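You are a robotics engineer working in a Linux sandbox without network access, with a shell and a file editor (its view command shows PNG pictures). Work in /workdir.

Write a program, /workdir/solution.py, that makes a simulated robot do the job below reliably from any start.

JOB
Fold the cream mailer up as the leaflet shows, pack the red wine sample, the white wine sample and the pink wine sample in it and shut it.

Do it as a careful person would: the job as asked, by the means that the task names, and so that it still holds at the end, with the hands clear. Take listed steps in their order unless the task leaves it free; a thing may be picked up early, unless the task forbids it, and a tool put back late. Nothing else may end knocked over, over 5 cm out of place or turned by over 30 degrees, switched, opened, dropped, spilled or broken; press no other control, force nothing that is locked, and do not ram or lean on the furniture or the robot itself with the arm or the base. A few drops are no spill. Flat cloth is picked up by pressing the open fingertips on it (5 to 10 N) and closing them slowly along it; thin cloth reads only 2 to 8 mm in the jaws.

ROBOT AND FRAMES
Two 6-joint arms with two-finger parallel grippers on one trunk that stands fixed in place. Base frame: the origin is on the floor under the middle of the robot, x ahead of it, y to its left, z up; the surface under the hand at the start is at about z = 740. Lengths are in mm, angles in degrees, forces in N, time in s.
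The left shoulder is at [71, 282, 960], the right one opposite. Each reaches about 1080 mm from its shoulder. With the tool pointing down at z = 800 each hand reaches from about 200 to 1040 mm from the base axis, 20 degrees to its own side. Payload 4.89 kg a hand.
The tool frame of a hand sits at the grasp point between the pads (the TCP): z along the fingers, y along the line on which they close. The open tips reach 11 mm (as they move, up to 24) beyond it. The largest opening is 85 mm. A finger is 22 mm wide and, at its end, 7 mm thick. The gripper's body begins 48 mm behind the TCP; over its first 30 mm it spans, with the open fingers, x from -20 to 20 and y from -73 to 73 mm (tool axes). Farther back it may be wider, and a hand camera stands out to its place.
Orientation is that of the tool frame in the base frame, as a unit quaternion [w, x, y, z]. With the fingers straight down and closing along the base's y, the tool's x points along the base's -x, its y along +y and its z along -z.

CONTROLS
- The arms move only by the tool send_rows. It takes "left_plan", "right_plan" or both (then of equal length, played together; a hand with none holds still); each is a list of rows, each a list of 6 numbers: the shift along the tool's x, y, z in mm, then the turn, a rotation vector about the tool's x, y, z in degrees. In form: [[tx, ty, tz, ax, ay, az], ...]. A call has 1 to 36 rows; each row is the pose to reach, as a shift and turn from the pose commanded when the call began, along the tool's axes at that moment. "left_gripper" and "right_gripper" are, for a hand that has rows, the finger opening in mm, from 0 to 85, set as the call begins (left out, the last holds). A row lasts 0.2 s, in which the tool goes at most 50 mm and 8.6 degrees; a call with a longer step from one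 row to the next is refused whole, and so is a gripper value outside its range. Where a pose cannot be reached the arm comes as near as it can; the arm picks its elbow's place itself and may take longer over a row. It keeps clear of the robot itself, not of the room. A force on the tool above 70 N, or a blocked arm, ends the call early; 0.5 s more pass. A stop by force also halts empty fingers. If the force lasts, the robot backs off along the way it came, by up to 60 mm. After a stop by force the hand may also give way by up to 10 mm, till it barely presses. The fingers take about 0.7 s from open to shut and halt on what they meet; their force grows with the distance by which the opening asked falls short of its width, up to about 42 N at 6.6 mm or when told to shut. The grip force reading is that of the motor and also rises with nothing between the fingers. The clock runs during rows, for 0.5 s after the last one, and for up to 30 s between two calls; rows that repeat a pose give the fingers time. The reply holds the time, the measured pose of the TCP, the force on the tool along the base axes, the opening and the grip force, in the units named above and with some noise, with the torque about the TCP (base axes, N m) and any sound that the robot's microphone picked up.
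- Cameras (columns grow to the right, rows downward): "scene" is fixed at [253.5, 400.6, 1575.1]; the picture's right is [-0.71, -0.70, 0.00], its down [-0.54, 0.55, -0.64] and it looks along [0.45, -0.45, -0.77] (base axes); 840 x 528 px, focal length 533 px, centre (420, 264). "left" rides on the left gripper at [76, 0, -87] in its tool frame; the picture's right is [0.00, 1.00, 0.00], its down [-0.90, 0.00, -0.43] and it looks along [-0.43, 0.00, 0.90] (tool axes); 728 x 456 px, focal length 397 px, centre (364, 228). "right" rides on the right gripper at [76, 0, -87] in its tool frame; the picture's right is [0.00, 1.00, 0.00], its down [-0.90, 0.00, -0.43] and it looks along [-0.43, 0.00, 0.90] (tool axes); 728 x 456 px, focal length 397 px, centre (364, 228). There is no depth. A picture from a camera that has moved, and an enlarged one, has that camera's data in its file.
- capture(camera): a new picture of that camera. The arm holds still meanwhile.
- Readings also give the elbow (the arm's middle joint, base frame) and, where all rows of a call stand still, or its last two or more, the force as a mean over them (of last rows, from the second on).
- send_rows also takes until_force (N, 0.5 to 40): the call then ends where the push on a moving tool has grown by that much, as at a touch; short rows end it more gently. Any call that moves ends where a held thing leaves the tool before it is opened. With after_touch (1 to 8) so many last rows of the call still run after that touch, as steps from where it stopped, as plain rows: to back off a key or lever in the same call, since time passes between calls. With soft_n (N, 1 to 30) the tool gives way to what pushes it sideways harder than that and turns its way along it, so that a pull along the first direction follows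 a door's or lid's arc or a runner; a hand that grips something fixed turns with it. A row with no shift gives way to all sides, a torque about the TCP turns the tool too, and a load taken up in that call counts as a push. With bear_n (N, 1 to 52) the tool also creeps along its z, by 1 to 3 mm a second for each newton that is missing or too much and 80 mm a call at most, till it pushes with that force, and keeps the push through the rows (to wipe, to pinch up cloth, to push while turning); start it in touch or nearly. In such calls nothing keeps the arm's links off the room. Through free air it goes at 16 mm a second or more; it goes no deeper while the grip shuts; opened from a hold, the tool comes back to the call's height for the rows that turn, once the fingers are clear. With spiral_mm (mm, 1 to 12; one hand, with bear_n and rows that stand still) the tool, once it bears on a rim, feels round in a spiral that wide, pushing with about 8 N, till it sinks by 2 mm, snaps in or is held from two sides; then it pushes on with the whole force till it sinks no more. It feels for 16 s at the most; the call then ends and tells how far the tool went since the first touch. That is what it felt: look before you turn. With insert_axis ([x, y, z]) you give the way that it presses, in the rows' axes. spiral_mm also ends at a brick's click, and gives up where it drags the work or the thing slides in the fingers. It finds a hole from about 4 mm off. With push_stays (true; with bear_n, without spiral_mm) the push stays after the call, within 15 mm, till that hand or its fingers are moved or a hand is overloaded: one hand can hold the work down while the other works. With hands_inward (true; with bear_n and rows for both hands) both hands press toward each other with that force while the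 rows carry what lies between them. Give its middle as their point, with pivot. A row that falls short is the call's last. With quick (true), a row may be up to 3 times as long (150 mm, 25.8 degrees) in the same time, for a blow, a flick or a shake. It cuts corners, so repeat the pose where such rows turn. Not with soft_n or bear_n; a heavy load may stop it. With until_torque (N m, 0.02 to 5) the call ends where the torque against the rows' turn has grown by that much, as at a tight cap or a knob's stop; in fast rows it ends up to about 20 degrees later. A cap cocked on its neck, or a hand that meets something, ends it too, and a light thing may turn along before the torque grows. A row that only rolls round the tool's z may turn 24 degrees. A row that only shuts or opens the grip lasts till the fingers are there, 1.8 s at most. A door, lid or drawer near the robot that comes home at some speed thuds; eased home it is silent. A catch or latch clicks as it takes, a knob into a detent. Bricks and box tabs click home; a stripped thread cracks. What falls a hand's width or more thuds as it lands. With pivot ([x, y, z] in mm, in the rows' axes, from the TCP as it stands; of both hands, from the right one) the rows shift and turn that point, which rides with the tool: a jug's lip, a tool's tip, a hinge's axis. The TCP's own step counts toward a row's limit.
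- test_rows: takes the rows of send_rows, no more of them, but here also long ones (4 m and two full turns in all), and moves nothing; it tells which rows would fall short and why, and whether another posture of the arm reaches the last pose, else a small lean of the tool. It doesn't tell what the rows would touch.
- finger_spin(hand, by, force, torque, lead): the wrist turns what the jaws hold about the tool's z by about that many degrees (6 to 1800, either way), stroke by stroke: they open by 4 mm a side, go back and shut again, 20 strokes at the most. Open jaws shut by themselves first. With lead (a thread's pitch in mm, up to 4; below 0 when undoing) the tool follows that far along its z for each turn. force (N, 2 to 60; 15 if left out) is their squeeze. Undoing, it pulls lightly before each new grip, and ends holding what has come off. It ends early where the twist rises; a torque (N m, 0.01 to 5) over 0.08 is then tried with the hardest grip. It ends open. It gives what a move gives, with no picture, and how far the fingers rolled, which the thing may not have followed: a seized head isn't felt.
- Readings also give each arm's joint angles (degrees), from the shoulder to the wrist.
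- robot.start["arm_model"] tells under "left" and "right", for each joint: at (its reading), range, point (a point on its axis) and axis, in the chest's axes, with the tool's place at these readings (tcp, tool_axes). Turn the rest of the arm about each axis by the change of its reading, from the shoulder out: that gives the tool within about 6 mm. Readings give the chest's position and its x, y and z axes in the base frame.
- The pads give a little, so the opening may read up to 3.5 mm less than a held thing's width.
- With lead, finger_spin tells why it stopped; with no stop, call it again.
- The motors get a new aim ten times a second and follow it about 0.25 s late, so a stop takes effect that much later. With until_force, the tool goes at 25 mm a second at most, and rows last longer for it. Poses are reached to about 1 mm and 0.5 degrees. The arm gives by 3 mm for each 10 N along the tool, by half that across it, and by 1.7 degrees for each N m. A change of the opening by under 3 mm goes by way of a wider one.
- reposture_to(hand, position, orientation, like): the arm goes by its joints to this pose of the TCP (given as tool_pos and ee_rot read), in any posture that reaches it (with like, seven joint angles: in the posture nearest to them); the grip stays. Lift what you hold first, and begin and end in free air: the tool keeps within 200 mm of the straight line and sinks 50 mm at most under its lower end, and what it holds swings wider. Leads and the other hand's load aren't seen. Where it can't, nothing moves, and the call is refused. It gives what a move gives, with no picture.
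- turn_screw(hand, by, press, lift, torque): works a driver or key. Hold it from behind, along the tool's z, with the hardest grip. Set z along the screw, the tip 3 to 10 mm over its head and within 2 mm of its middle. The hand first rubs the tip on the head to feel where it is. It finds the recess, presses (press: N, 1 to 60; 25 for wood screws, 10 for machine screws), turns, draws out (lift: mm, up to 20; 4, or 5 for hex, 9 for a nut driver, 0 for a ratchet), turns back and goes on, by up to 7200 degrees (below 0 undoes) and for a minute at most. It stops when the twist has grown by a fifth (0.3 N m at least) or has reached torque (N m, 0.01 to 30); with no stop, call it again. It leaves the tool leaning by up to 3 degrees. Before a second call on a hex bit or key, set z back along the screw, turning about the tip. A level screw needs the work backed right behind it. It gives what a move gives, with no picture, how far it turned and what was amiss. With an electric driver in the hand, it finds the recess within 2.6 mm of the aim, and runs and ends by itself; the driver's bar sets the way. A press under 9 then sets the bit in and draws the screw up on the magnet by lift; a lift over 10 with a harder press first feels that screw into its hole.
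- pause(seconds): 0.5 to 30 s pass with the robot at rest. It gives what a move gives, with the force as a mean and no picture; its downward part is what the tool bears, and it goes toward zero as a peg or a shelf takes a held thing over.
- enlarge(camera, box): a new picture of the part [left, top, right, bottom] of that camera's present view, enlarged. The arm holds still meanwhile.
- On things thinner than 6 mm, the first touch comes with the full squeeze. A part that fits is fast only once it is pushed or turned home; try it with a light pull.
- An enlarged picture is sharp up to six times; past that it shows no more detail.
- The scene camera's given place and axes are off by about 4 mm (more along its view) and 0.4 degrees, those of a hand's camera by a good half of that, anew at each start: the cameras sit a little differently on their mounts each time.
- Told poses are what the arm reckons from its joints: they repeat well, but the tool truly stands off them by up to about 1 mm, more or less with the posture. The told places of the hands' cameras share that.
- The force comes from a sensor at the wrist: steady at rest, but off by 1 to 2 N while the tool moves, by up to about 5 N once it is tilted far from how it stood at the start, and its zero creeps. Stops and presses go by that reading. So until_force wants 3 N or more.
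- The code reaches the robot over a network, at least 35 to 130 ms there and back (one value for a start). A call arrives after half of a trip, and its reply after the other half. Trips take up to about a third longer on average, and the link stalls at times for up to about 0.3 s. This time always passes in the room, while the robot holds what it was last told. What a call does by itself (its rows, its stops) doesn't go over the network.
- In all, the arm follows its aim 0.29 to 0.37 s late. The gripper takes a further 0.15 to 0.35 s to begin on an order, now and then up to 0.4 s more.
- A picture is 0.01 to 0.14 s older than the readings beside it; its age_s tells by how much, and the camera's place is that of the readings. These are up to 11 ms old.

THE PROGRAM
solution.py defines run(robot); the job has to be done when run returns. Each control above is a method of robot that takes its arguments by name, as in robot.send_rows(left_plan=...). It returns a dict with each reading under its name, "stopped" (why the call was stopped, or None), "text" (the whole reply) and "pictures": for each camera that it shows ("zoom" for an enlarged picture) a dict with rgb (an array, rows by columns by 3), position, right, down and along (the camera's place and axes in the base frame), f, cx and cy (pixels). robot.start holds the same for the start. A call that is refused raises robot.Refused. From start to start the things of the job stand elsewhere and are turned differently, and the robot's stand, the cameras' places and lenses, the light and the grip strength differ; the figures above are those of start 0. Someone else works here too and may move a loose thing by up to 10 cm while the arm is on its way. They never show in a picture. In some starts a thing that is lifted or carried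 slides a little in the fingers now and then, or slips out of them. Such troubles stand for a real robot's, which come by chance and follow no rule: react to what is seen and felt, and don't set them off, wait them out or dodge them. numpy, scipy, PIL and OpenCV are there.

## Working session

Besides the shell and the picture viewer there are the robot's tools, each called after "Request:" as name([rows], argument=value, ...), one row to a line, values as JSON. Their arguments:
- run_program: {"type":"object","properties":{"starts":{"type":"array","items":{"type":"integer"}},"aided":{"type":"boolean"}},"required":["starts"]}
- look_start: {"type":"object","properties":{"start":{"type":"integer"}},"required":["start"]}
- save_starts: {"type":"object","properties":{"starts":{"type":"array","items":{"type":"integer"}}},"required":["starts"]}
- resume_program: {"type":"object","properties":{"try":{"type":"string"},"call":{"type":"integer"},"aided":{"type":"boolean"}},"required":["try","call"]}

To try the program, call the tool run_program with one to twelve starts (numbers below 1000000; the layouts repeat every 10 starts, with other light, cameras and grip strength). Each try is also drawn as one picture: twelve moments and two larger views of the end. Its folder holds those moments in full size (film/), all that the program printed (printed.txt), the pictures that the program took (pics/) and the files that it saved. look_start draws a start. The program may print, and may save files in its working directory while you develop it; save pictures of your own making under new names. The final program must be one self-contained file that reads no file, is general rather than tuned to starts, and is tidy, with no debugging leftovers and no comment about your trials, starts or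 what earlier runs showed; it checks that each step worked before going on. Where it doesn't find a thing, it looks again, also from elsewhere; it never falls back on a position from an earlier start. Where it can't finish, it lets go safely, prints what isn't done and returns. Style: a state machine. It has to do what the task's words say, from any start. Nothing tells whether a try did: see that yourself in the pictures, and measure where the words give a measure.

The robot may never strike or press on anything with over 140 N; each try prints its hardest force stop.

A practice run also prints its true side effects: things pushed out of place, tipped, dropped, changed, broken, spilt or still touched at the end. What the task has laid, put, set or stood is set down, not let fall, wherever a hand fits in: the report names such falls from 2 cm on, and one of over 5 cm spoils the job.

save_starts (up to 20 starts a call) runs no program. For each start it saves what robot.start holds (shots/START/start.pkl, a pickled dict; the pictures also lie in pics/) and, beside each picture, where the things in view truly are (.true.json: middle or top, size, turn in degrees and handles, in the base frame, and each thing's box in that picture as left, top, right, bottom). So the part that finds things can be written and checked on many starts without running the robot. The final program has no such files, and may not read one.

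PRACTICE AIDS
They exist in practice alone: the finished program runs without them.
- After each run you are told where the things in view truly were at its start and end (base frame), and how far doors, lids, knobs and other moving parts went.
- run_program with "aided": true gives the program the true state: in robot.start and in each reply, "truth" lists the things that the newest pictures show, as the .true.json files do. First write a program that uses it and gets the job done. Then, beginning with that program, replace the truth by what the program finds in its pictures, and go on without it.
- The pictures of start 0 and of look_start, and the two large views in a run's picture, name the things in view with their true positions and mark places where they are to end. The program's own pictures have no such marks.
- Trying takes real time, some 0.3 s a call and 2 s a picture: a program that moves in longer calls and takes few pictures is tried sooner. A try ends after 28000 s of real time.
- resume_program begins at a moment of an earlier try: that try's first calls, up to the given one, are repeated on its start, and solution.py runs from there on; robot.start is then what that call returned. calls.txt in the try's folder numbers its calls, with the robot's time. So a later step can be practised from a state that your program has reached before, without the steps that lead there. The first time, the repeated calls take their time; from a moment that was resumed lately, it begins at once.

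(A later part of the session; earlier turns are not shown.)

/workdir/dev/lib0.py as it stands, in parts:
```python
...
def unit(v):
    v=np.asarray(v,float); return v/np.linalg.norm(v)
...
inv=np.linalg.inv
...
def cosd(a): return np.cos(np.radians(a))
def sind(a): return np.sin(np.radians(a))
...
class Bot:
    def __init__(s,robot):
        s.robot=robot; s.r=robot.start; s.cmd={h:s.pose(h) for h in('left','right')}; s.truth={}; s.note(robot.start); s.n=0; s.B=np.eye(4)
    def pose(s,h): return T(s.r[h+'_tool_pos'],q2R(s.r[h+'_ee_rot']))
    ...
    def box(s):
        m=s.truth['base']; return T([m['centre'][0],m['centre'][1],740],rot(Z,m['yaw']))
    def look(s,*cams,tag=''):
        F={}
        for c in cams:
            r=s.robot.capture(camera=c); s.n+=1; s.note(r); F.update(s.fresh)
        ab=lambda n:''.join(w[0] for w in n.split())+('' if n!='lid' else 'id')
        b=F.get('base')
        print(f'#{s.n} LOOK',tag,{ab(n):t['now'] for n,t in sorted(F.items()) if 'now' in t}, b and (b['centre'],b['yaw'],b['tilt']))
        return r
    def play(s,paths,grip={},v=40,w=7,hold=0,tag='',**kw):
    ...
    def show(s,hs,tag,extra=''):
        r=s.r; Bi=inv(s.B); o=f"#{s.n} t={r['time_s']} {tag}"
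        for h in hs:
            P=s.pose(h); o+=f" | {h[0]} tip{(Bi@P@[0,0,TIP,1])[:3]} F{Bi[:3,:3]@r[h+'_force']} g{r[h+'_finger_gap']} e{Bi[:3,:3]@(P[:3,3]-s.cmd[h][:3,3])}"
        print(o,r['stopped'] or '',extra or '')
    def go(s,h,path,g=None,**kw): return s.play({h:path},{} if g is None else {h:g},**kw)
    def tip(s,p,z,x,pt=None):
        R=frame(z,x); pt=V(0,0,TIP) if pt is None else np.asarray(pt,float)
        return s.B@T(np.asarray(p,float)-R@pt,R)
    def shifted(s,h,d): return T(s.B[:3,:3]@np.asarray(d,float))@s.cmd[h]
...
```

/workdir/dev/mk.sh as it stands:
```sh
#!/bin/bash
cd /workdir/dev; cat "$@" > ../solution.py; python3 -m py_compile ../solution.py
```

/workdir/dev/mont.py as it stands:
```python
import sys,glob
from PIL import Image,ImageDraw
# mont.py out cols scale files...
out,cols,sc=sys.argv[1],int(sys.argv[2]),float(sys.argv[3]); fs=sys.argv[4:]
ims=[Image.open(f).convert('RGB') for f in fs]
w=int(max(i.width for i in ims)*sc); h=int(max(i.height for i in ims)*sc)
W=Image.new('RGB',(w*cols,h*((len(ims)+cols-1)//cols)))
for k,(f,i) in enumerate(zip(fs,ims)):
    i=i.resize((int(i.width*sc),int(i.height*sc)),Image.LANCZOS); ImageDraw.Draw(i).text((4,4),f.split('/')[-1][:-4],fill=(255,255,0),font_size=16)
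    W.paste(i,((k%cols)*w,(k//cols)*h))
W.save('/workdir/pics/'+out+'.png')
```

View /workdir/pics/m.png

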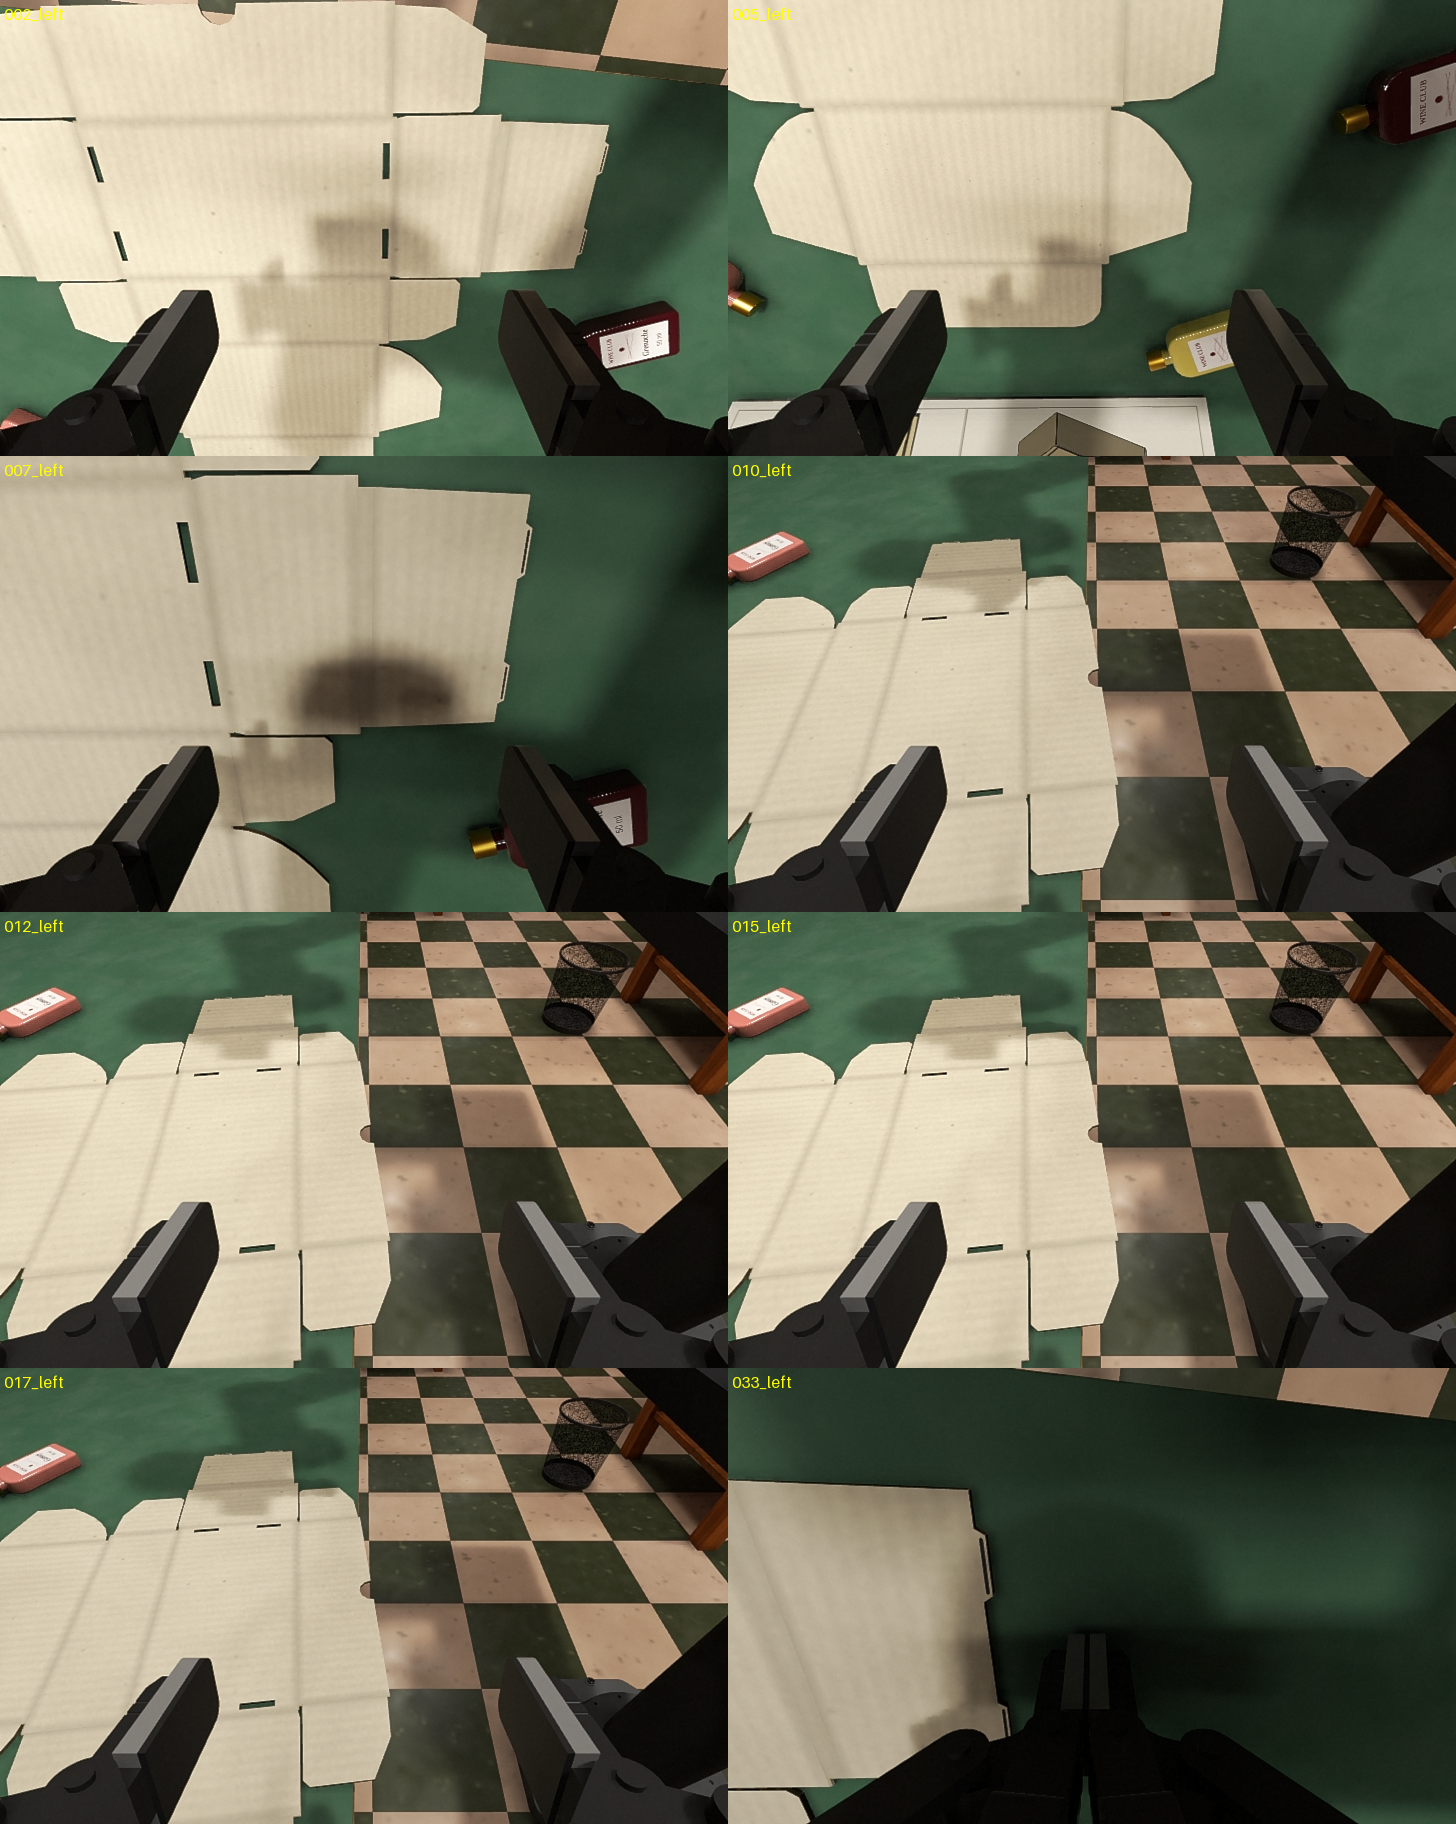

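```bash
cd /workdir; cat > dev/rect.py <<'EOF'
import numpy as np,cv2,json
def load(f):
    j=json.load(open(f[:-4]+'.json')); p={k:(np.array(v) if isinstance(v,list) else v) for k,v in j.items()}
    p['rgb']=cv2.imread(f)[:,:,::-1].copy(); return p
def proj(p,P):
    d=P-p['position']; z=d@p['along']
    return np.stack([p['cx']+p['f']*(d@p['right'])/z,p['cy']+p['f']*(d@p['down'])/z],-1)
def rect(p,c,yaw,u0,u1,v0,v1,s,z=742.5):
    u,v=np.meshgrid(np.arange(u0,u1,1/s),np.arange(v1,v0,-1/s)); a=np.radians(yaw)
    P=np.stack([c[0]+u*np.cos(a)-v*np.sin(a),c[1]+u*np.sin(a)+v*np.cos(a),0*u+z],-1)
    q=proj(p,P).astype(np.float32)
    return cv2.remap(p['rgb'],q[...,0]-.5,q[...,1]-.5,cv2.INTER_CUBIC)
def grid(im,u0,u1,v0,v1,s):
    o=im.copy()
    for u in range(u0,u1,10): cv2.line(o,(int((u-u0)*s),0),(int((u-u0)*s),9999),(255,0,0) if u%50==0 else (0,0,255),1)
    for v in range(v0,v1,10): cv2.line(o,(0,int((v1-v)*s)),(9999,int((v1-v)*s)),(255,0,0) if v%50==0 else (0,0,255),1)
    o=cv2.addWeighted(im,.65,o,.35,0)
    for u in range(u0,u1,10):
        if u%50==0: cv2.putText(o,str(u),(int((u-u0)*s),14),0,.5,(255,0,255),1)
    for v in range(v0,v1,10):
        if v%50==0: cv2.putText(o,str(v),(0,int((v1-v)*s)),0,.5,(255,0,255),1)
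    return o
if __name__=='__main__':
    d='runs/003_start3/pics/'
    a=(-250,20,-140,130,4); A=grid(rect(load(d+'002_left.png'),(714,83),-83.7,*a),*a)
    a=(-160,110,100,310,4); B=grid(rect(load(d+'005_left.png'),(714,83),-83.7,*a),*a)
    cv2.imwrite('pics/m.png',np.vstack([B,A])[:,:,::-1])
EOF
python3 dev/rect.py
```

```text
(no output)
```

View /workdir/pics/m.png

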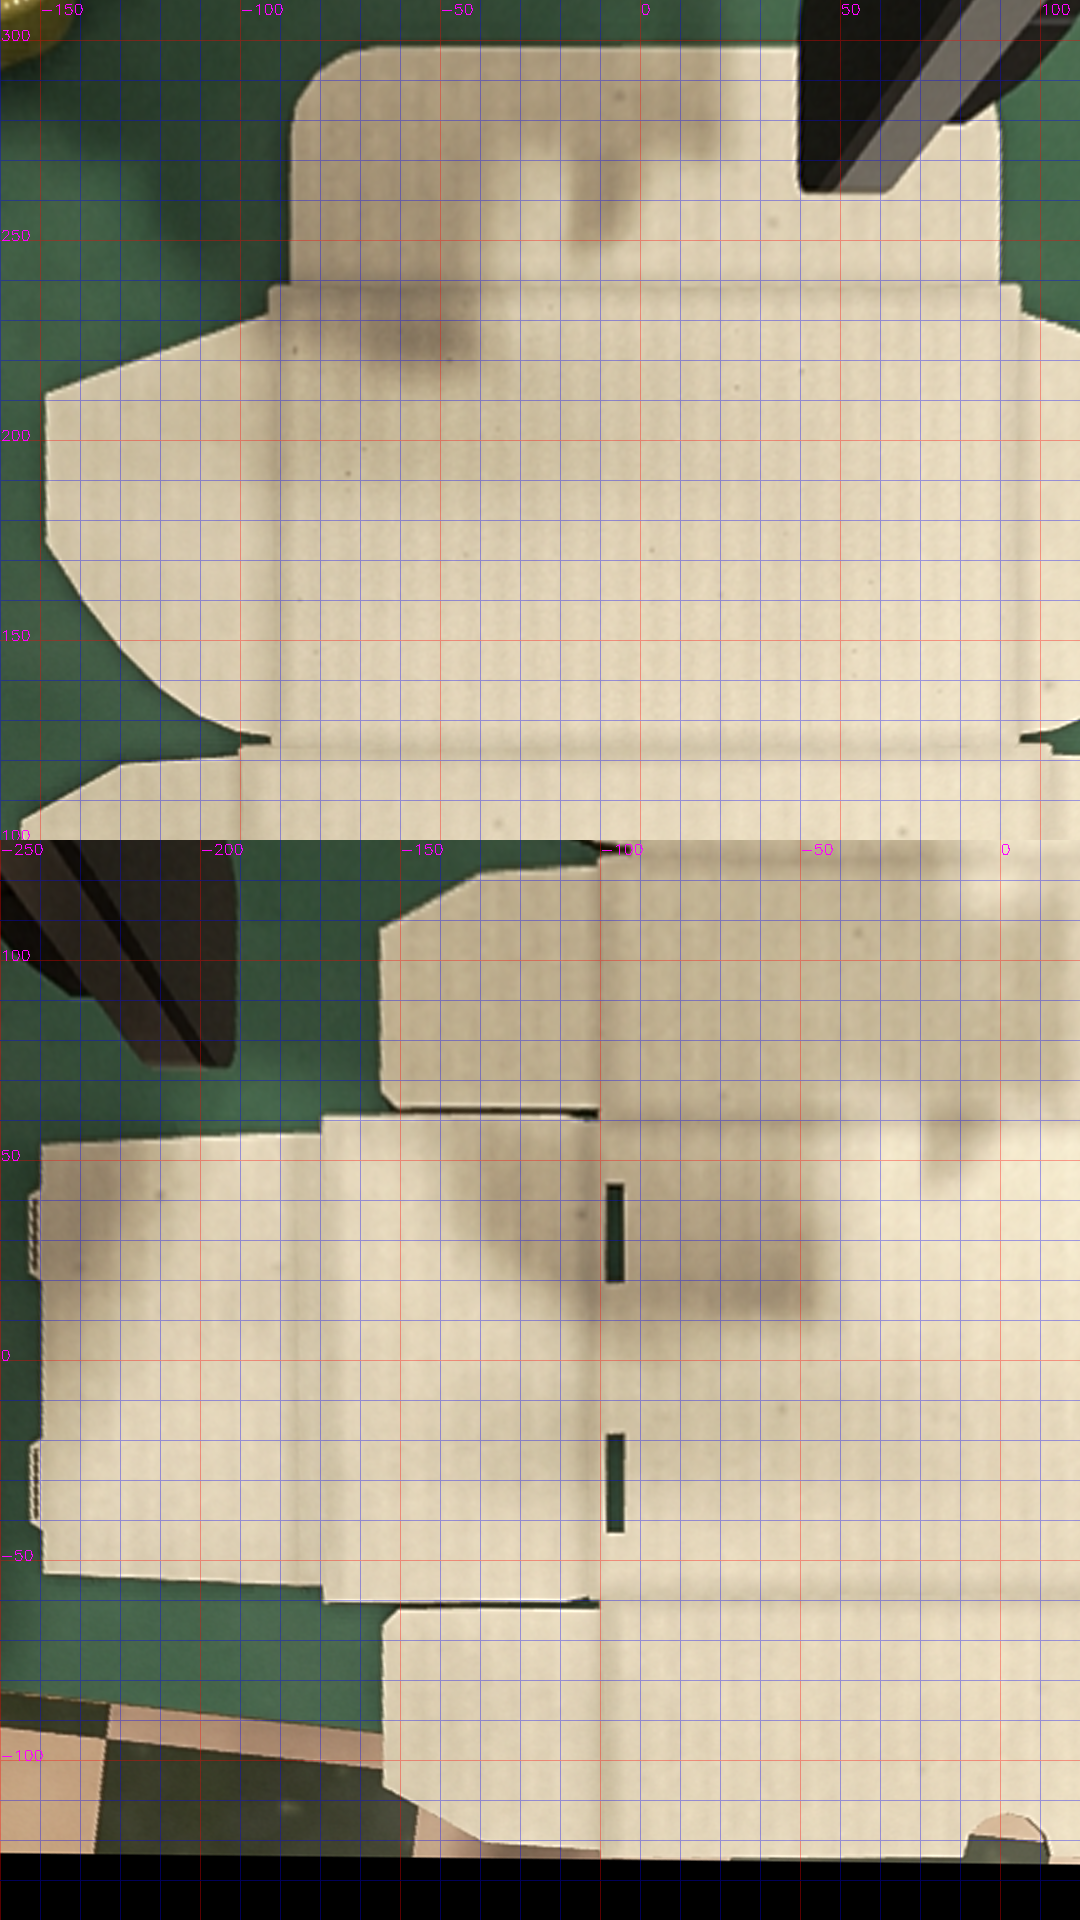

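```bash
cd /workdir/dev; python3 - <<'EOF'
s=open('lib0.py').read()
s=s.replace("""o=f"#{s.n} t={r['time_s']} {tag}\"""","""o=f"#{s.n} t={r['time_s']} ({time.time()-s.t0:.0f}) {tag}\"""").replace("s.n=0; s.B","s.n=0; s.t0=time.time(); s.B")
s=s.replace("print(o,r['stopped'] or '',extra or '')","print(o,[e[:60] if e.startswith('stopped') else e for e in extra] or '')")
s=s.replace("print(f'#{s.n} LOOK',tag,{ab(n):t['now'] for n,t in sorted(F.items()) if 'now' in t},","print(f'#{s.n} ({time.time()-s.t0:.0f}) LOOK',tag,' '.join(f\"{ab(n)}={t['now']:.0f}\" for n,t in sorted(F.items()) if 'now' in t),")
open('lib0.py','w').write(s)
EOF
cat > e2.py <<'EOF'
def run(robot):
    b=Bot(robot); b.B=b.box()
    zr=unit([-0.6,-0.3,-1])
    b.play({'left':b.tip([-50,-145,80],-Z,-Y),'right':b.tip([50,30,80],zr,-Y)},{'left':0,'right':0})
    b.play({'left':b.tip([-50,-139,0.4],-Z,-Y),'right':b.tip([50,30,14],zr,-Y)})
    b.go('right',b.tip([50,30,-10],zr,-Y),v=2,until_force=6)
    b.go('right',b.shifted('right',[0,0,-4]),hold=2)
    b.go('left',b.tip([-50,-125,0.4],-Z,-Y),v=1,until_force=4)
    b.go('left',b.cmd['left'],hold=2)
    v0=(inv(b.B)@b.pose('left'))[1,3]; L=65.2
    def at(th,out=0):
        if th<=90: return b.tip([-50,v0+L*(1-cosd(th))+1.0-out,max(0.4,L*sind(th)-min(10,th/6))],-Z,-Y)
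        return b.tip([-50,-58.5-55*cosd(th)-12.5-out,55*sind(th)+1.5],-Z,-Y)
    b.go('left',[at(t) for t in range(0,21,2)],hold=2); b.look('left',tag='20')
    cur=20
    for th in (45,90,110,130):
        b.go('left',[at(t) for t in range(cur,th+1,5)],hold=2); b.look('left',tag=f'held {th}')
        b.go('left',[at(t) for t in range(th,15,-10)]+[at(20,5)],hold=2); b.look('left',tag='released')
    robot.pause(seconds=20); b.look('left','right')
EOF
./mk.sh lib0.py e2.py
```

```text
(no output)
```

Request:
run_program(starts=[3], aided=true)

```text
start 3: the program ran to its end; ended at 66 s after 27 calls; force stops 0; side effects: club box is still touched; picture: runs/004_start3/film.png
truly, at the start (base frame, mm): cream mailer middle [714.0, 83.0, 741.0], turned -84.0 degrees; red wine sample middle [801.0, 374.0, 748.0], turned -155.0 degrees; cream mailer inside top [718.0, 84.0, 743.0], turned -84.0 degrees; white wine sample middle [1004.0, 289.0, 748.0], turned -152.0 degrees; pink wine sample middle [980.0, -104.0, 748.0], turned -32.0 degrees; cream mailer left front ear middle [611.0, 198.0, 741.0], turned to -0.0 degrees (shut 90.0, open 0.0); cream mailer left inner wall middle [691.0, 289.0, 741.0], turned to 0.0 degrees (shut 90.0, open 0.0); cream mailer left wall top middle [695.0, 254.0, 741.0], turned to 0.0 degrees (shut 90.0, open 0.0); cream mailer left outer wall middle [699.0, 218.0, 741.0], turned to -0.0 degrees (shut 90.0, open 0.0); cream mailer right front ear middle [639.0, -52.0, 741.0], turned to -0.0 degrees (shut 90.0, open 0.0); cream mailer right inner wall middle [737.0, -123.0, 741.0], turned to 0.0 degrees (shut 90.0, open 0.0); cream mailer right wall top middle [734.0, -88.0, 741.0], turned to 0.0 degrees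 (shut 90.0, open 0.0); cream mailer front wall middle [624.0, 73.0, 741.0], turned to 0.0 degrees (shut 90.0, open 0.0); cream mailer left back ear middle [789.0, 218.0, 741.0], turned to 0.0 degrees (shut 90.0, open 0.0); cream mailer right outer wall middle [730.0, -52.0, 741.0], turned to -0.0 degrees (shut 90.0, open 0.0); cream mailer right back ear middle [818.0, -32.0, 741.0], turned to 0.0 degrees (shut 90.0, open 0.0)
truly, at the end (base frame, mm): cream mailer middle [715.0, 83.0, 741.0], turned -84.0 degrees; red wine sample middle [801.0, 374.0, 748.0], turned -155.0 degrees; cream mailer inside top [719.0, 84.0, 743.0], turned -84.0 degrees; white wine sample middle [1004.0, 289.0, 748.0], turned -152.0 degrees; pink wine sample middle [980.0, -104.0, 748.0], turned -32.0 degrees; cream mailer front wall middle [625.0, 74.0, 742.0], turned to 0.1 degrees (shut 90.0, open 0.0); cream mailer right outer wall middle [730.0, -52.0, 741.0], turned to 0.0 degrees (shut 90.0, open 0.0); cream mailer back wall middle [806.0, 93.0, 741.0], turned to 0.0 degrees (shut 90.0, open 0.0); cream mailer right back ear middle [818.0, -32.0, 742.0], turned to 0.0 degrees (shut 90.0, open 0.0); cream mailer left front ear middle [613.0, 199.0, 742.0], turned to 0.0 degrees (shut 90.0, open 0.0); cream mailer right wall top middle [733.0, -87.0, 742.0], turned to -0.0 degrees (shut 90.0, open 0.0); cream mailer right front ear middle [639.0, -51.0, 742.0], turned to -0.0 degrees (shut 90.0, open 0.0); cream mailer right inner wall middle [737.0, -123.0, 742.0], turned to -0.0 degrees (shut 90.0, open 0.0); cream mailer right lid wing middle [908.0, -13.0, 741.0], turned to 0.0 degrees (shut 90.0, open 0.0); cream mailer lid middle [895.0, 102.0, 741.0], turned to -0.0 degrees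 (shut 90.0, open 0.0); cream mailer left outer wall middle [701.0, 219.0, 742.0], turned to 0.0 degrees (shut 90.0, open 0.0)
truly, parts that move: cream mailer left front ear turns from 90 (shut) to 0 (open) degrees: -0 at the start, -0 to -0 on the way, 0 at the end; cream mailer left inner wall turns from 90 (shut) to 0 (open) degrees: 0 at the start, 0 to 0 on the way, 0 at the end; cream mailer left wall top turns from 90 (shut) to 0 (open) degrees: 0 at the start, 0 to 0 on the way, -0 at the end; cream mailer left outer wall turns from 90 (shut) to 0 (open) degrees: -0 at the start, -0 to -0 on the way, 0 at the end; cream mailer right front ear turns from 90 (shut) to 0 (open) degrees: -0 at the start, -0 to -0 on the way, -0 at the end; cream mailer right inner wall turns from 90 (shut) to 0 (open) degrees: 0 at the start, 0 to 0 on the way, -0 at the end; cream mailer right wall top turns from 90 (shut) to 0 (open) degrees: 0 at the start, 0 to 0 on the way, -0 at the end; cream mailer front wall turns from 90 (shut) to 0 (open) degrees: 0 at the start, 0 to 0.1 on the way, 0.1 at the end
F[-0.6  0.9  0.8] g0.0 e[-0.2 -0.1  0.1] 
#3 t=5.8 (5)  | r tip[49.6 30.   7.1] F[-0.8  0.5  3. ] g0.0 e[0. 0. 0.] ['stopped in row 7 (right hand): the force on the tool changed']
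#4 t=7.2 (8)  | r tip[49.8 29.9  6.2] F[-0.5 -2.3  9.7] g0.0 e[ 0.2 -0.1  3.1] 
#5 t=9.5 (12)  | l tip[ -50.5 -133.2    0.7] F[-0.3 -0.4  0.9] g0.0 e[0. 0. 0.] ['stopped in row 9 (left hand): the force on the tool changed ']
#6 t=10.9 (14)  | l tip[ -50.5 -133.4    0.7] F[-0.3 -0.1  0.5] g0.0 e[-0.  -0.2  0. ] 
#7 t=14.3 (18)  | l tip[ -49.  -129.2   19.3] F[-0.6  0.2 -0.4] g0.0 e[ 0.9 -0.7  0.3] 
#8 (19) LOOK 20 bw=0 fw=0 lfe=0 low=0 lid=-0 rbe=0 rfe=0 riw=-0 rlw=0 row=0 rwt=-0 ([715.0, 83.0, 741.0], -84.0, 0)
#9 t=16.8 (22)  | l tip[ -49.4 -114.4   38.4] F[-0.5 -0.3  0.1] g0.0 e[ 0.6 -1.  -0.2] 
#10 (24) LOOK held 45 bw=0 fw=0 lfe=0 low=0 lid=-0 rbe=0 rfe=0 riw=-0 rlw=0 row=0 rwt=-0 ([715.0, 83.0, 741.0], -84.0, 0)
#11 t=19.0 (26)  | l tip[ -49.4 -134.    18.5] F[-0.4  0.3  0.4] g0.0 e[ 0.5 -0.4 -0.5] 
#12 (27) LOOK released bw=0 fw=0 lfe=0 low=0 lid=-0 rbe=0 rfe=0 riw=-0 rlw=0 row=0 rwt=-0 ([715.0, 83.0, 741.0], -84.0, 0)
#13 t=23.3 (33)  | l tip[-49.4 -68.   54.6] F[-0.4 -0.2  0.2] g0.0 e[ 0.5 -0.8 -0.6] 
#14 (34) LOOK held 90 bw=0 fw=0 lfe=0 low=0 lid=-0 rbe=0 rfe=0 riw=-0 rlw=0 row=0 rwt=-0 ([715.0, 83.0, 741.0], -84.0, 0)
#15 t=26.4 (39)  | l tip[ -49.6 -133.7   18.6] F[-0.4  0.5  0.3] g0.0 e[ 0.4 -0.2 -0.4] 
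#16 (40) LOOK released bw=0 fw=0 lfe=0 low=0 lid=-0 rbe=0 rfe=0 riw=-0 rlw=0 row=0 rwt=-0 ([715.0, 83.0, 741.0], -84.0, 0)
#17 t=31.5 (47)  | l tip[-49.9 -53.4  53.4] F[-0.7  0.1  0.3] g0.0 e[ 0.1 -1.1  0.2] 
#18 (49) LOOK held 110 bw=0 fw=0 lfe=0 low=0 lwt=-0 rbe=0 rfe=0 riw=-0 rlw=0 row=0 rwt=-0 ([715.0, 83.0, 741.0], -84.0, 0)
#19 t=35.0 (54)  | l tip[ -49.7 -133.9   19.3] F[-0.4 -0.2  0.5] g0.0 e[ 0.2 -0.4  0.3] 
#20 (55) LOOK released bw=0 fw=0 lfe=0 low=0 lid=-0 rbe=0 rfe=0 riw=-0 rlw=0 row=0 rwt=-0 ([715.0, 83.0, 741.0], -84.0, 0)
#21 t=41.0 (64)  | l tip[-49.7 -36.2  43.3] F[-0.6 -0.   0.5] g0.0 e[ 0.3 -0.5 -0.3] 
#22 (65) LOOK held 130 bw=0 fw=0 lfe=0 low=0 lwt=-0 rbe=0 rfe=-0 riw=-0 rlw=0 row=0 rwt=-0 ([715.0, 83.0, 741.0], -84.0, 0)
#23 t=44.9 (71)  | l tip[ -49.9 -134.1   19.3] F[-0.4  0.5  0.3] g0.0 e[ 0.  -0.6  0.3] 
#24 (72) LOOK released bw=0 fw=0 lfe=0 low=0 lid=-0 rbe=0 rfe=-0 riw=-0 rlw=0 row=0 rwt=-0 ([715.0, 83.0, 741.0], -84.0, 0)
#26 (103) LOOK  bw=0 fw=0 lfe=0 low=0 lid=-0 rbe=0 rfe=-0 riw=-0 rlw=0 row=0 rwt=-0 ([715.0, 83.0, 741.0], -84.0, 0)
```

```bash
cd /workdir; d=$(ls -d runs/* | tail -1); cat $d/printed.txt; python3 dev/mont.py m 3 0.7 $(ls $d/pics/*.png | tail -n +4)
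```

```text
#1 t=2.6 (2)  | l tip[ -50.3 -145.1   80.2] F[-0.4  0.1  0.4] g0.0 e[-0.2  0.1  0.2] | r tip[49.3 29.6 79.1] F[-1.   0.4  0.7] g0.0 e[-0.7 -0.4 -0.8] 
#2 t=3.7 (3)  | l tip[ -49.9 -139.3    0.5] F[-0.4  0.   0.3] g0.0 e[ 0.1 -0.1  0.1] | r tip[49.8 29.8 14.1] F[-0.6  0.9  0.8] g0.0 e[-0.2 -0.1  0.1] 
#3 t=5.8 (5)  | r tip[49.6 30.   7.1] F[-0.8  0.5  3. ] g0.0 e[0. 0. 0.] ['stopped in row 7 (right hand): the force on the tool changed']
#4 t=7.2 (8)  | r tip[49.8 29.9  6.2] F[-0.5 -2.3  9.7] g0.0 e[ 0.2 -0.1  3.1] 
#5 t=9.5 (12)  | l tip[ -50.5 -133.2    0.7] F[-0.3 -0.4  0.9] g0.0 e[0. 0. 0.] ['stopped in row 9 (left hand): the force on the tool changed ']
#6 t=10.9 (14)  | l tip[ -50.5 -133.4    0.7] F[-0.3 -0.1  0.5] g0.0 e[-0.  -0.2  0. ] 
#7 t=14.3 (18)  | l tip[ -49.  -129.2   19.3] F[-0.6  0.2 -0.4] g0.0 e[ 0.9 -0.7  0.3] 
#8 (19) LOOK 20 bw=0 fw=0 lfe=0 low=0 lid=-0 rbe=0 rfe=0 riw=-0 rlw=0 row=0 rwt=-0 ([715.0, 83.0, 741.0], -84.0, 0)
#9 t=16.8 (22)  | l tip[ -49.4 -114.4   38.4] F[-0.5 -0.3  0.1] g0.0 e[ 0.6 -1.  -0.2] 
#10 (24) LOOK held 45 bw=0 fw=0 lfe=0 low=0 lid=-0 rbe=0 rfe=0 riw=-0 rlw=0 row=0 rwt=-0 ([715.0, 83.0, 741.0], -84.0, 0)
#11 t=19.0 (26)  | l tip[ -49.4 -134.    18.5] F[-0.4  0.3  0.4] g0.0 e[ 0.5 -0.4 -0.5] 
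#12 (27) LOOK released bw=0 fw=0 lfe=0 low=0 lid=-0 rbe=0 rfe=0 riw=-0 rlw=0 row=0 rwt=-0 ([715.0, 83.0, 741.0], -84.0, 0)
#13 t=23.3 (33)  | l tip[-49.4 -68.   54.6] F[-0.4 -0.2  0.2] g0.0 e[ 0.5 -0.8 -0.6] 
#14 (34) LOOK held 90 bw=0 fw=0 lfe=0 low=0 lid=-0 rbe=0 rfe=0 riw=-0 rlw=0 row=0 rwt=-0 ([715.0, 83.0, 741.0], -84.0, 0)
#15 t=26.4 (39)  | l tip[ -49.6 -133.7   18.6] F[-0.4  0.5  0.3] g0.0 e[ 0.4 -0.2 -0.4] 
#16 (40) LOOK released bw=0 fw=0 lfe=0 low=0 lid=-0 rbe=0 rfe=0 riw=-0 rlw=0 row=0 rwt=-0 ([715.0, 83.0, 741.0], -84.0, 0)
#17 t=31.5 (47)  | l tip[-49.9 -53.4  53.4] F[-0.7  0.1  0.3] g0.0 e[ 0.1 -1.1  0.2] 
#18 (49) LOOK held 110 bw=0 fw=0 lfe=0 low=0 lwt=-0 rbe=0 rfe=0 riw=-0 rlw=0 row=0 rwt=-0 ([715.0, 83.0, 741.0], -84.0, 0)
#19 t=35.0 (54)  | l tip[ -49.7 -133.9   19.3] F[-0.4 -0.2  0.5] g0.0 e[ 0.2 -0.4  0.3] 
#20 (55) LOOK released bw=0 fw=0 lfe=0 low=0 lid=-0 rbe=0 rfe=0 riw=-0 rlw=0 row=0 rwt=-0 ([715.0, 83.0, 741.0], -84.0, 0)
#21 t=41.0 (64)  | l tip[-49.7 -36.2  43.3] F[-0.6 -0.   0.5] g0.0 e[ 0.3 -0.5 -0.3] 
#22 (65) LOOK held 130 bw=0 fw=0 lfe=0 low=0 lwt=-0 rbe=0 rfe=-0 riw=-0 rlw=0 row=0 rwt=-0 ([715.0, 83.0, 741.0], -84.0, 0)
#23 t=44.9 (71)  | l tip[ -49.9 -134.1   19.3] F[-0.4  0.5  0.3] g0.0 e[ 0.  -0.6  0.3] 
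#24 (72) LOOK released bw=0 fw=0 lfe=0 low=0 lid=-0 rbe=0 rfe=-0 riw=-0 rlw=0 row=0 rwt=-0 ([715.0, 83.0, 741.0], -84.0, 0)
#26 (103) LOOK  bw=0 fw=0 lfe=0 low=0 lid=-0 rbe=0 rfe=-0 riw=-0 rlw=0 row=0 rwt=-0 ([715.0, 83.0, 741.0], -84.0, 0)
```

View /workdir/pics/m.png

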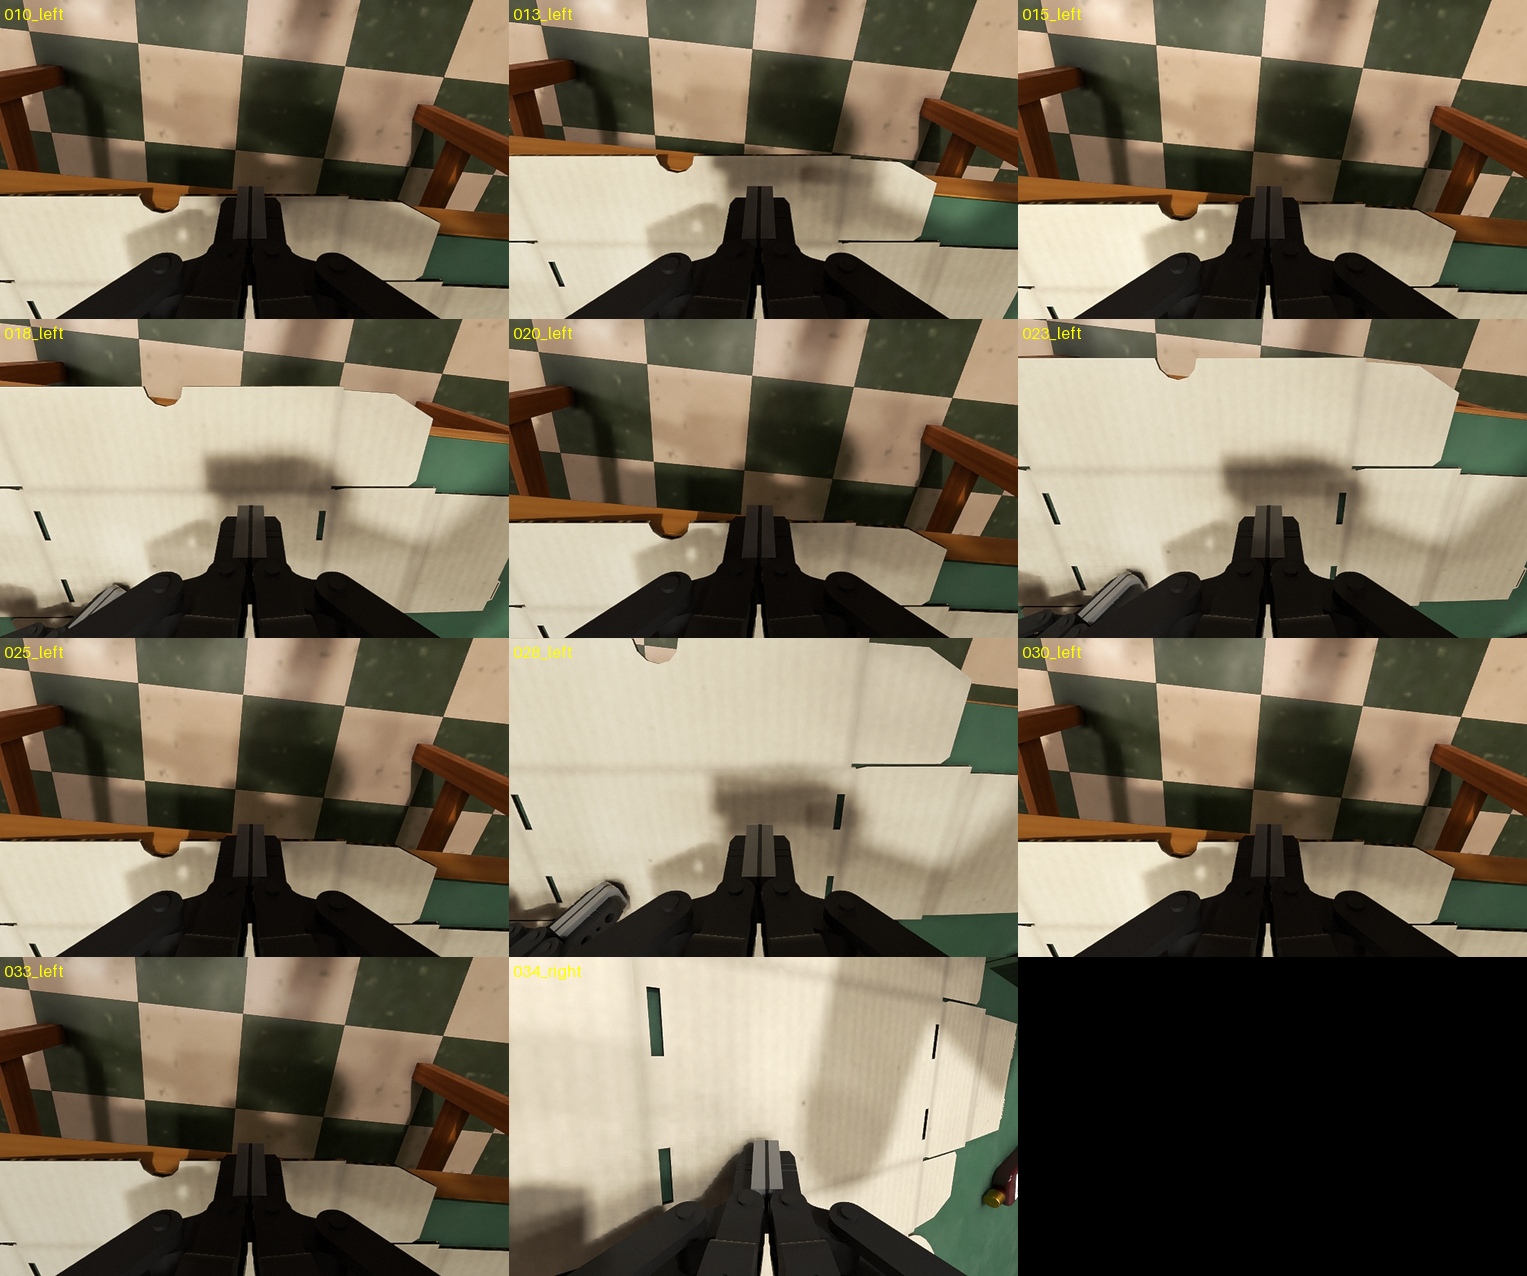

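```bash
cd /workdir/dev; cat > e2.py <<'EOF'
def run(robot):
    b=Bot(robot); b.B=b.box()
    zr=unit([-0.6,-0.2,-1]); U=-30
    b.play({'left':b.tip([U,-145,80],-Z,-Y),'right':b.tip([U+5,45,80],zr,-Y)},{'left':0,'right':0})
    b.play({'left':b.tip([U,-139,0.4],-Z,-Y),'right':b.tip([U+5,45,12],zr,-Y)})
    b.go('right',b.tip([U+5,45,-10],zr,-Y),v=2,until_force=6)
    b.go('right',b.shifted('right',[0,0,-8]),hold=2)
    b.go('left',b.tip([U,-125,0.4],-Z,-Y),v=1,until_force=4)
    v0=(inv(b.B)@b.pose('left'))[1,3]; L=65.2
    b.go('left',b.shifted('left',[0,1.5,0]),hold=2)
    def at(th,out=0):
        if th<=90: return b.tip([U,v0+L*(1-cosd(th))+2.0-out,max(0.4,L*sind(th)-min(10,th/6))],-Z,-Y)
        return b.tip([U,-58.5-55*cosd(th)-12.5-out,55*sind(th)+1.5],-Z,-Y)
    b.go('left',[at(t) for t in range(0,7,2)],hold=1); b.look('left',tag='6')
    b.go('left',[at(t) for t in range(8,21,2)],hold=1); r=b.look('left',tag='20')
    if b.truth['front wall']['now']<5: return
    cur=20
    for th in (45,90,110,130):
        b.go('left',[at(t) for t in range(cur,th+1,8)]+[at(th)],hold=2); b.look('left',tag=f'held {th}')
        b.go('left',[at(t) for t in range(th,15,-15)]+[at(20,0)],hold=2); b.look('left',tag='released')
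    robot.pause(seconds=10); b.look('left','right')
EOF
./mk.sh lib0.py e2.py
cat > /workdir/dev/last.sh <<'EOF'
#!/bin/bash
# last.sh cols scale [pattern]
cd /workdir; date; d=$(ls -d runs/* | tail -1); echo $d
python3 dev/mont.py m ${1:-3} ${2:-0.6} $(ls $d/pics/*${3}*.png | grep -v 000_)
EOF
chmod +x last.sh
```

```text
(no output)
```

Request:
run_program(starts=[3], aided=true)

```text
start 3: the program ran to its end; ended at 16 s after 10 calls; force stops 0; side effects: club box is still touched; club box front is still touched; picture: runs/005_start3/film.png
truly, at the start (base frame, mm): cream mailer middle [714.0, 83.0, 741.0], turned -84.0 degrees; red wine sample middle [801.0, 374.0, 748.0], turned -155.0 degrees; cream mailer inside top [718.0, 84.0, 743.0], turned -84.0 degrees; white wine sample middle [1004.0, 289.0, 748.0], turned -152.0 degrees; pink wine sample middle [980.0, -104.0, 748.0], turned -32.0 degrees; cream mailer left front ear middle [611.0, 198.0, 741.0], turned to -0.0 degrees (shut 90.0, open 0.0); cream mailer left inner wall middle [691.0, 289.0, 741.0], turned to 0.0 degrees (shut 90.0, open 0.0); cream mailer left wall top middle [695.0, 254.0, 741.0], turned to 0.0 degrees (shut 90.0, open 0.0); cream mailer left outer wall middle [699.0, 218.0, 741.0], turned to -0.0 degrees (shut 90.0, open 0.0); cream mailer right front ear middle [639.0, -52.0, 741.0], turned to -0.0 degrees (shut 90.0, open 0.0); cream mailer right inner wall middle [737.0, -123.0, 741.0], turned to 0.0 degrees (shut 90.0, open 0.0); cream mailer right wall top middle [734.0, -88.0, 741.0], turned to 0.0 degrees (shut 90.0, open 0.0); cream mailer front wall middle [624.0, 73.0, 741.0], turned to 0.0 degrees (shut 90.0, open 0.0); cream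 mailer left back ear middle [789.0, 218.0, 741.0], turned to 0.0 degrees (shut 90.0, open 0.0); cream mailer right outer wall middle [730.0, -52.0, 741.0], turned to -0.0 degrees (shut 90.0, open 0.0); cream mailer right back ear middle [818.0, -32.0, 741.0], turned to 0.0 degrees (shut 90.0, open 0.0)
truly, at the end (base frame, mm): cream mailer middle [720.0, 84.0, 747.0], turned -84.0 degrees; red wine sample middle [801.0, 374.0, 748.0], turned -155.0 degrees; cream mailer inside top [724.0, 84.0, 748.0], turned -84.0 degrees; white wine sample middle [1004.0, 289.0, 748.0], turned -152.0 degrees; pink wine sample middle [980.0, -104.0, 748.0], turned -32.0 degrees; cream mailer back wall middle [810.0, 94.0, 742.0], turned to 4.8 degrees (shut 90.0, open 0.0); cream mailer front wall middle [630.0, 74.0, 755.0], turned to 1.8 degrees (shut 90.0, open 0.0); cream mailer left front ear middle [617.0, 199.0, 755.0], turned to 0.0 degrees (shut 90.0, open 0.0); cream mailer left back ear middle [795.0, 219.0, 742.0], turned to 0.0 degrees (shut 90.0, open 0.0); cream mailer left outer wall middle [705.0, 219.0, 747.0], turned to 0.0 degrees (shut 90.0, open 0.0); cream mailer lid middle [899.0, 104.0, 741.0], turned to 0.1 degrees (shut 90.0, open 0.0); cream mailer right back ear middle [822.0, -32.0, 742.0], turned to 0.0 degrees (shut 90.0, open 0.0); cream mailer right outer wall middle [734.0, -51.0, 747.0], turned to 0.0 degrees (shut 90.0, open 0.0); cream mailer right front ear middle [645.0, -51.0, 755.0], turned to 0.0 degrees (shut 90.0, open 0.0); cream mailer left wall top middle [701.0, 255.0, 747.0], turned to -0.0 degrees (shut 90.0, open 0.0); cream mailer left lid wing middle [886.0, 219.0, 742.0], turned to 0.0 degrees (shut 90.0, open 0.0)
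truly, parts that move: cream mailer left front ear turns from 90 (shut) to 0 (open) degrees: -0 at the start, -0 to -0 on the way, 0 at the end; cream mailer left inner wall turns from 90 (shut) to 0 (open) degrees: 0 at the start, 0 to 0 on the way, 0 at the end; cream mailer left wall top turns from 90 (shut) to 0 (open) degrees: 0 at the start, 0 to 0 on the way, -0 at the end; cream mailer left outer wall turns from 90 (shut) to 0 (open) degrees: -0 at the start, -0 to -0 on the way, 0 at the end; cream mailer right front ear turns from 90 (shut) to 0 (open) degrees: -0 at the start, -0 to -0 on the way, 0 at the end; cream mailer right inner wall turns from 90 (shut) to 0 (open) degrees: 0 at the start, 0 to 0 on the way, 0 at the end; cream mailer right wall top turns from 90 (shut) to 0 (open) degrees: 0 at the start, 0 to 0 on the way, 0 at the end; cream mailer front wall turns from 90 (shut) to 0 (open) degrees: 0 at the start, -0.1 to 1.8 on the way, 1.8 at the end
#1 t=2.8 (3)  | l tip[ -29.6 -144.4   80.2] F[-0.4  0.   0.4] g0.0 e[0.4 0.6 0.2] | r tip[-25.8  44.3  79.9] F[-0.9 -0.   0.9] g0.0 e[-0.9 -0.6 -0.1] 
#2 t=3.9 (4)  | l tip[ -30.6 -139.1    0.3] F[-0.5 -0.   0.4] g0.0 e[-0.6  0.  -0.1] | r tip[-25.4  44.6  11.9] F[-0.8  0.2  0.9] g0.0 e[-0.3 -0.3 -0.2] 
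#3 t=5.9 (7)  | r tip[-25.6  45.2   6.4] F[-0.9  0.8  2.8] g0.0 e[0. 0. 0.] ['stopped in row 7 (right hand): the force on the tool changed']
#4 t=7.3 (10)  | r tip[-25.4  45.4   5. ] F[ 0.5 -4.9 15.6] g0.0 e[0.3 0.2 6.6] 
#5 t=9.9 (14)  | l tip[ -30.5 -133.3    1.2] F[-0.7 -0.3  0.5] g0.0 e[0. 0. 0.] ['stopped in row 10 (left hand): the force on the tool changed']
#6 t=11.2 (16)  | l tip[ -30.5 -131.6    0.8] F[ 0.3 -2.5  0.5] g0.0 e[ 0.1  0.2 -0.4] 
#7 t=13.0 (20)  | l tip[ -30.2 -131.3    4.8] F[-0.3 -2.3 -0.5] g0.0 e[-0.3 -0.3 -1. ] 
#8 (21) LOOK 6 bw=1 fw=0 lbe=0 lfe=0 llw=0 low=0 lwt=-0 lid=0 rbe=0 rfe=0 row=0 ([718.0, 84.0, 743.0], -84.0, 1)
#9 t=15.6 (25)  | l tip[ -29.9 -128.5   18.1] F[-0.6 -3.2 -0.6] g0.0 e[ 0.1 -1.1 -0.9] 
#10 (26) LOOK 20 bw=5 fw=2 lbe=0 lfe=0 llw=0 low=0 lwt=-0 lid=0 rbe=0 rfe=0 row=0 ([720.0, 84.0, 747.0], -84.0, 5)
```

```bash
cd /workdir; dev/last.sh 3 0.55; head -8 $(ls -d runs/* | tail -1)/printed.txt
```

```text
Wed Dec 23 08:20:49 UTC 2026
runs/005_start3
#1 t=2.8 (3)  | l tip[ -29.6 -144.4   80.2] F[-0.4  0.   0.4] g0.0 e[0.4 0.6 0.2] | r tip[-25.8  44.3  79.9] F[-0.9 -0.   0.9] g0.0 e[-0.9 -0.6 -0.1] 
#2 t=3.9 (4)  | l tip[ -30.6 -139.1    0.3] F[-0.5 -0.   0.4] g0.0 e[-0.6  0.  -0.1] | r tip[-25.4  44.6  11.9] F[-0.8  0.2  0.9] g0.0 e[-0.3 -0.3 -0.2] 
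#3 t=5.9 (7)  | r tip[-25.6  45.2   6.4] F[-0.9  0.8  2.8] g0.0 e[0. 0. 0.] ['stopped in row 7 (right hand): the force on the tool changed']
#4 t=7.3 (10)  | r tip[-25.4  45.4   5. ] F[ 0.5 -4.9 15.6] g0.0 e[0.3 0.2 6.6] 
#5 t=9.9 (14)  | l tip[ -30.5 -133.3    1.2] F[-0.7 -0.3  0.5] g0.0 e[0. 0. 0.] ['stopped in row 10 (left hand): the force on the tool changed']
#6 t=11.2 (16)  | l tip[ -30.5 -131.6    0.8] F[ 0.3 -2.5  0.5] g0.0 e[ 0.1  0.2 -0.4] 
#7 t=13.0 (20)  | l tip[ -30.2 -131.3    4.8] F[-0.3 -2.3 -0.5] g0.0 e[-0.3 -0.3 -1. ] 
#8 (21) LOOK 6 bw=1 fw=0 lbe=0 lfe=0 llw=0 low=0 lwt=-0 lid=0 rbe=0 rfe=0 row=0 ([718.0, 84.0, 743.0], -84.0, 1)
```

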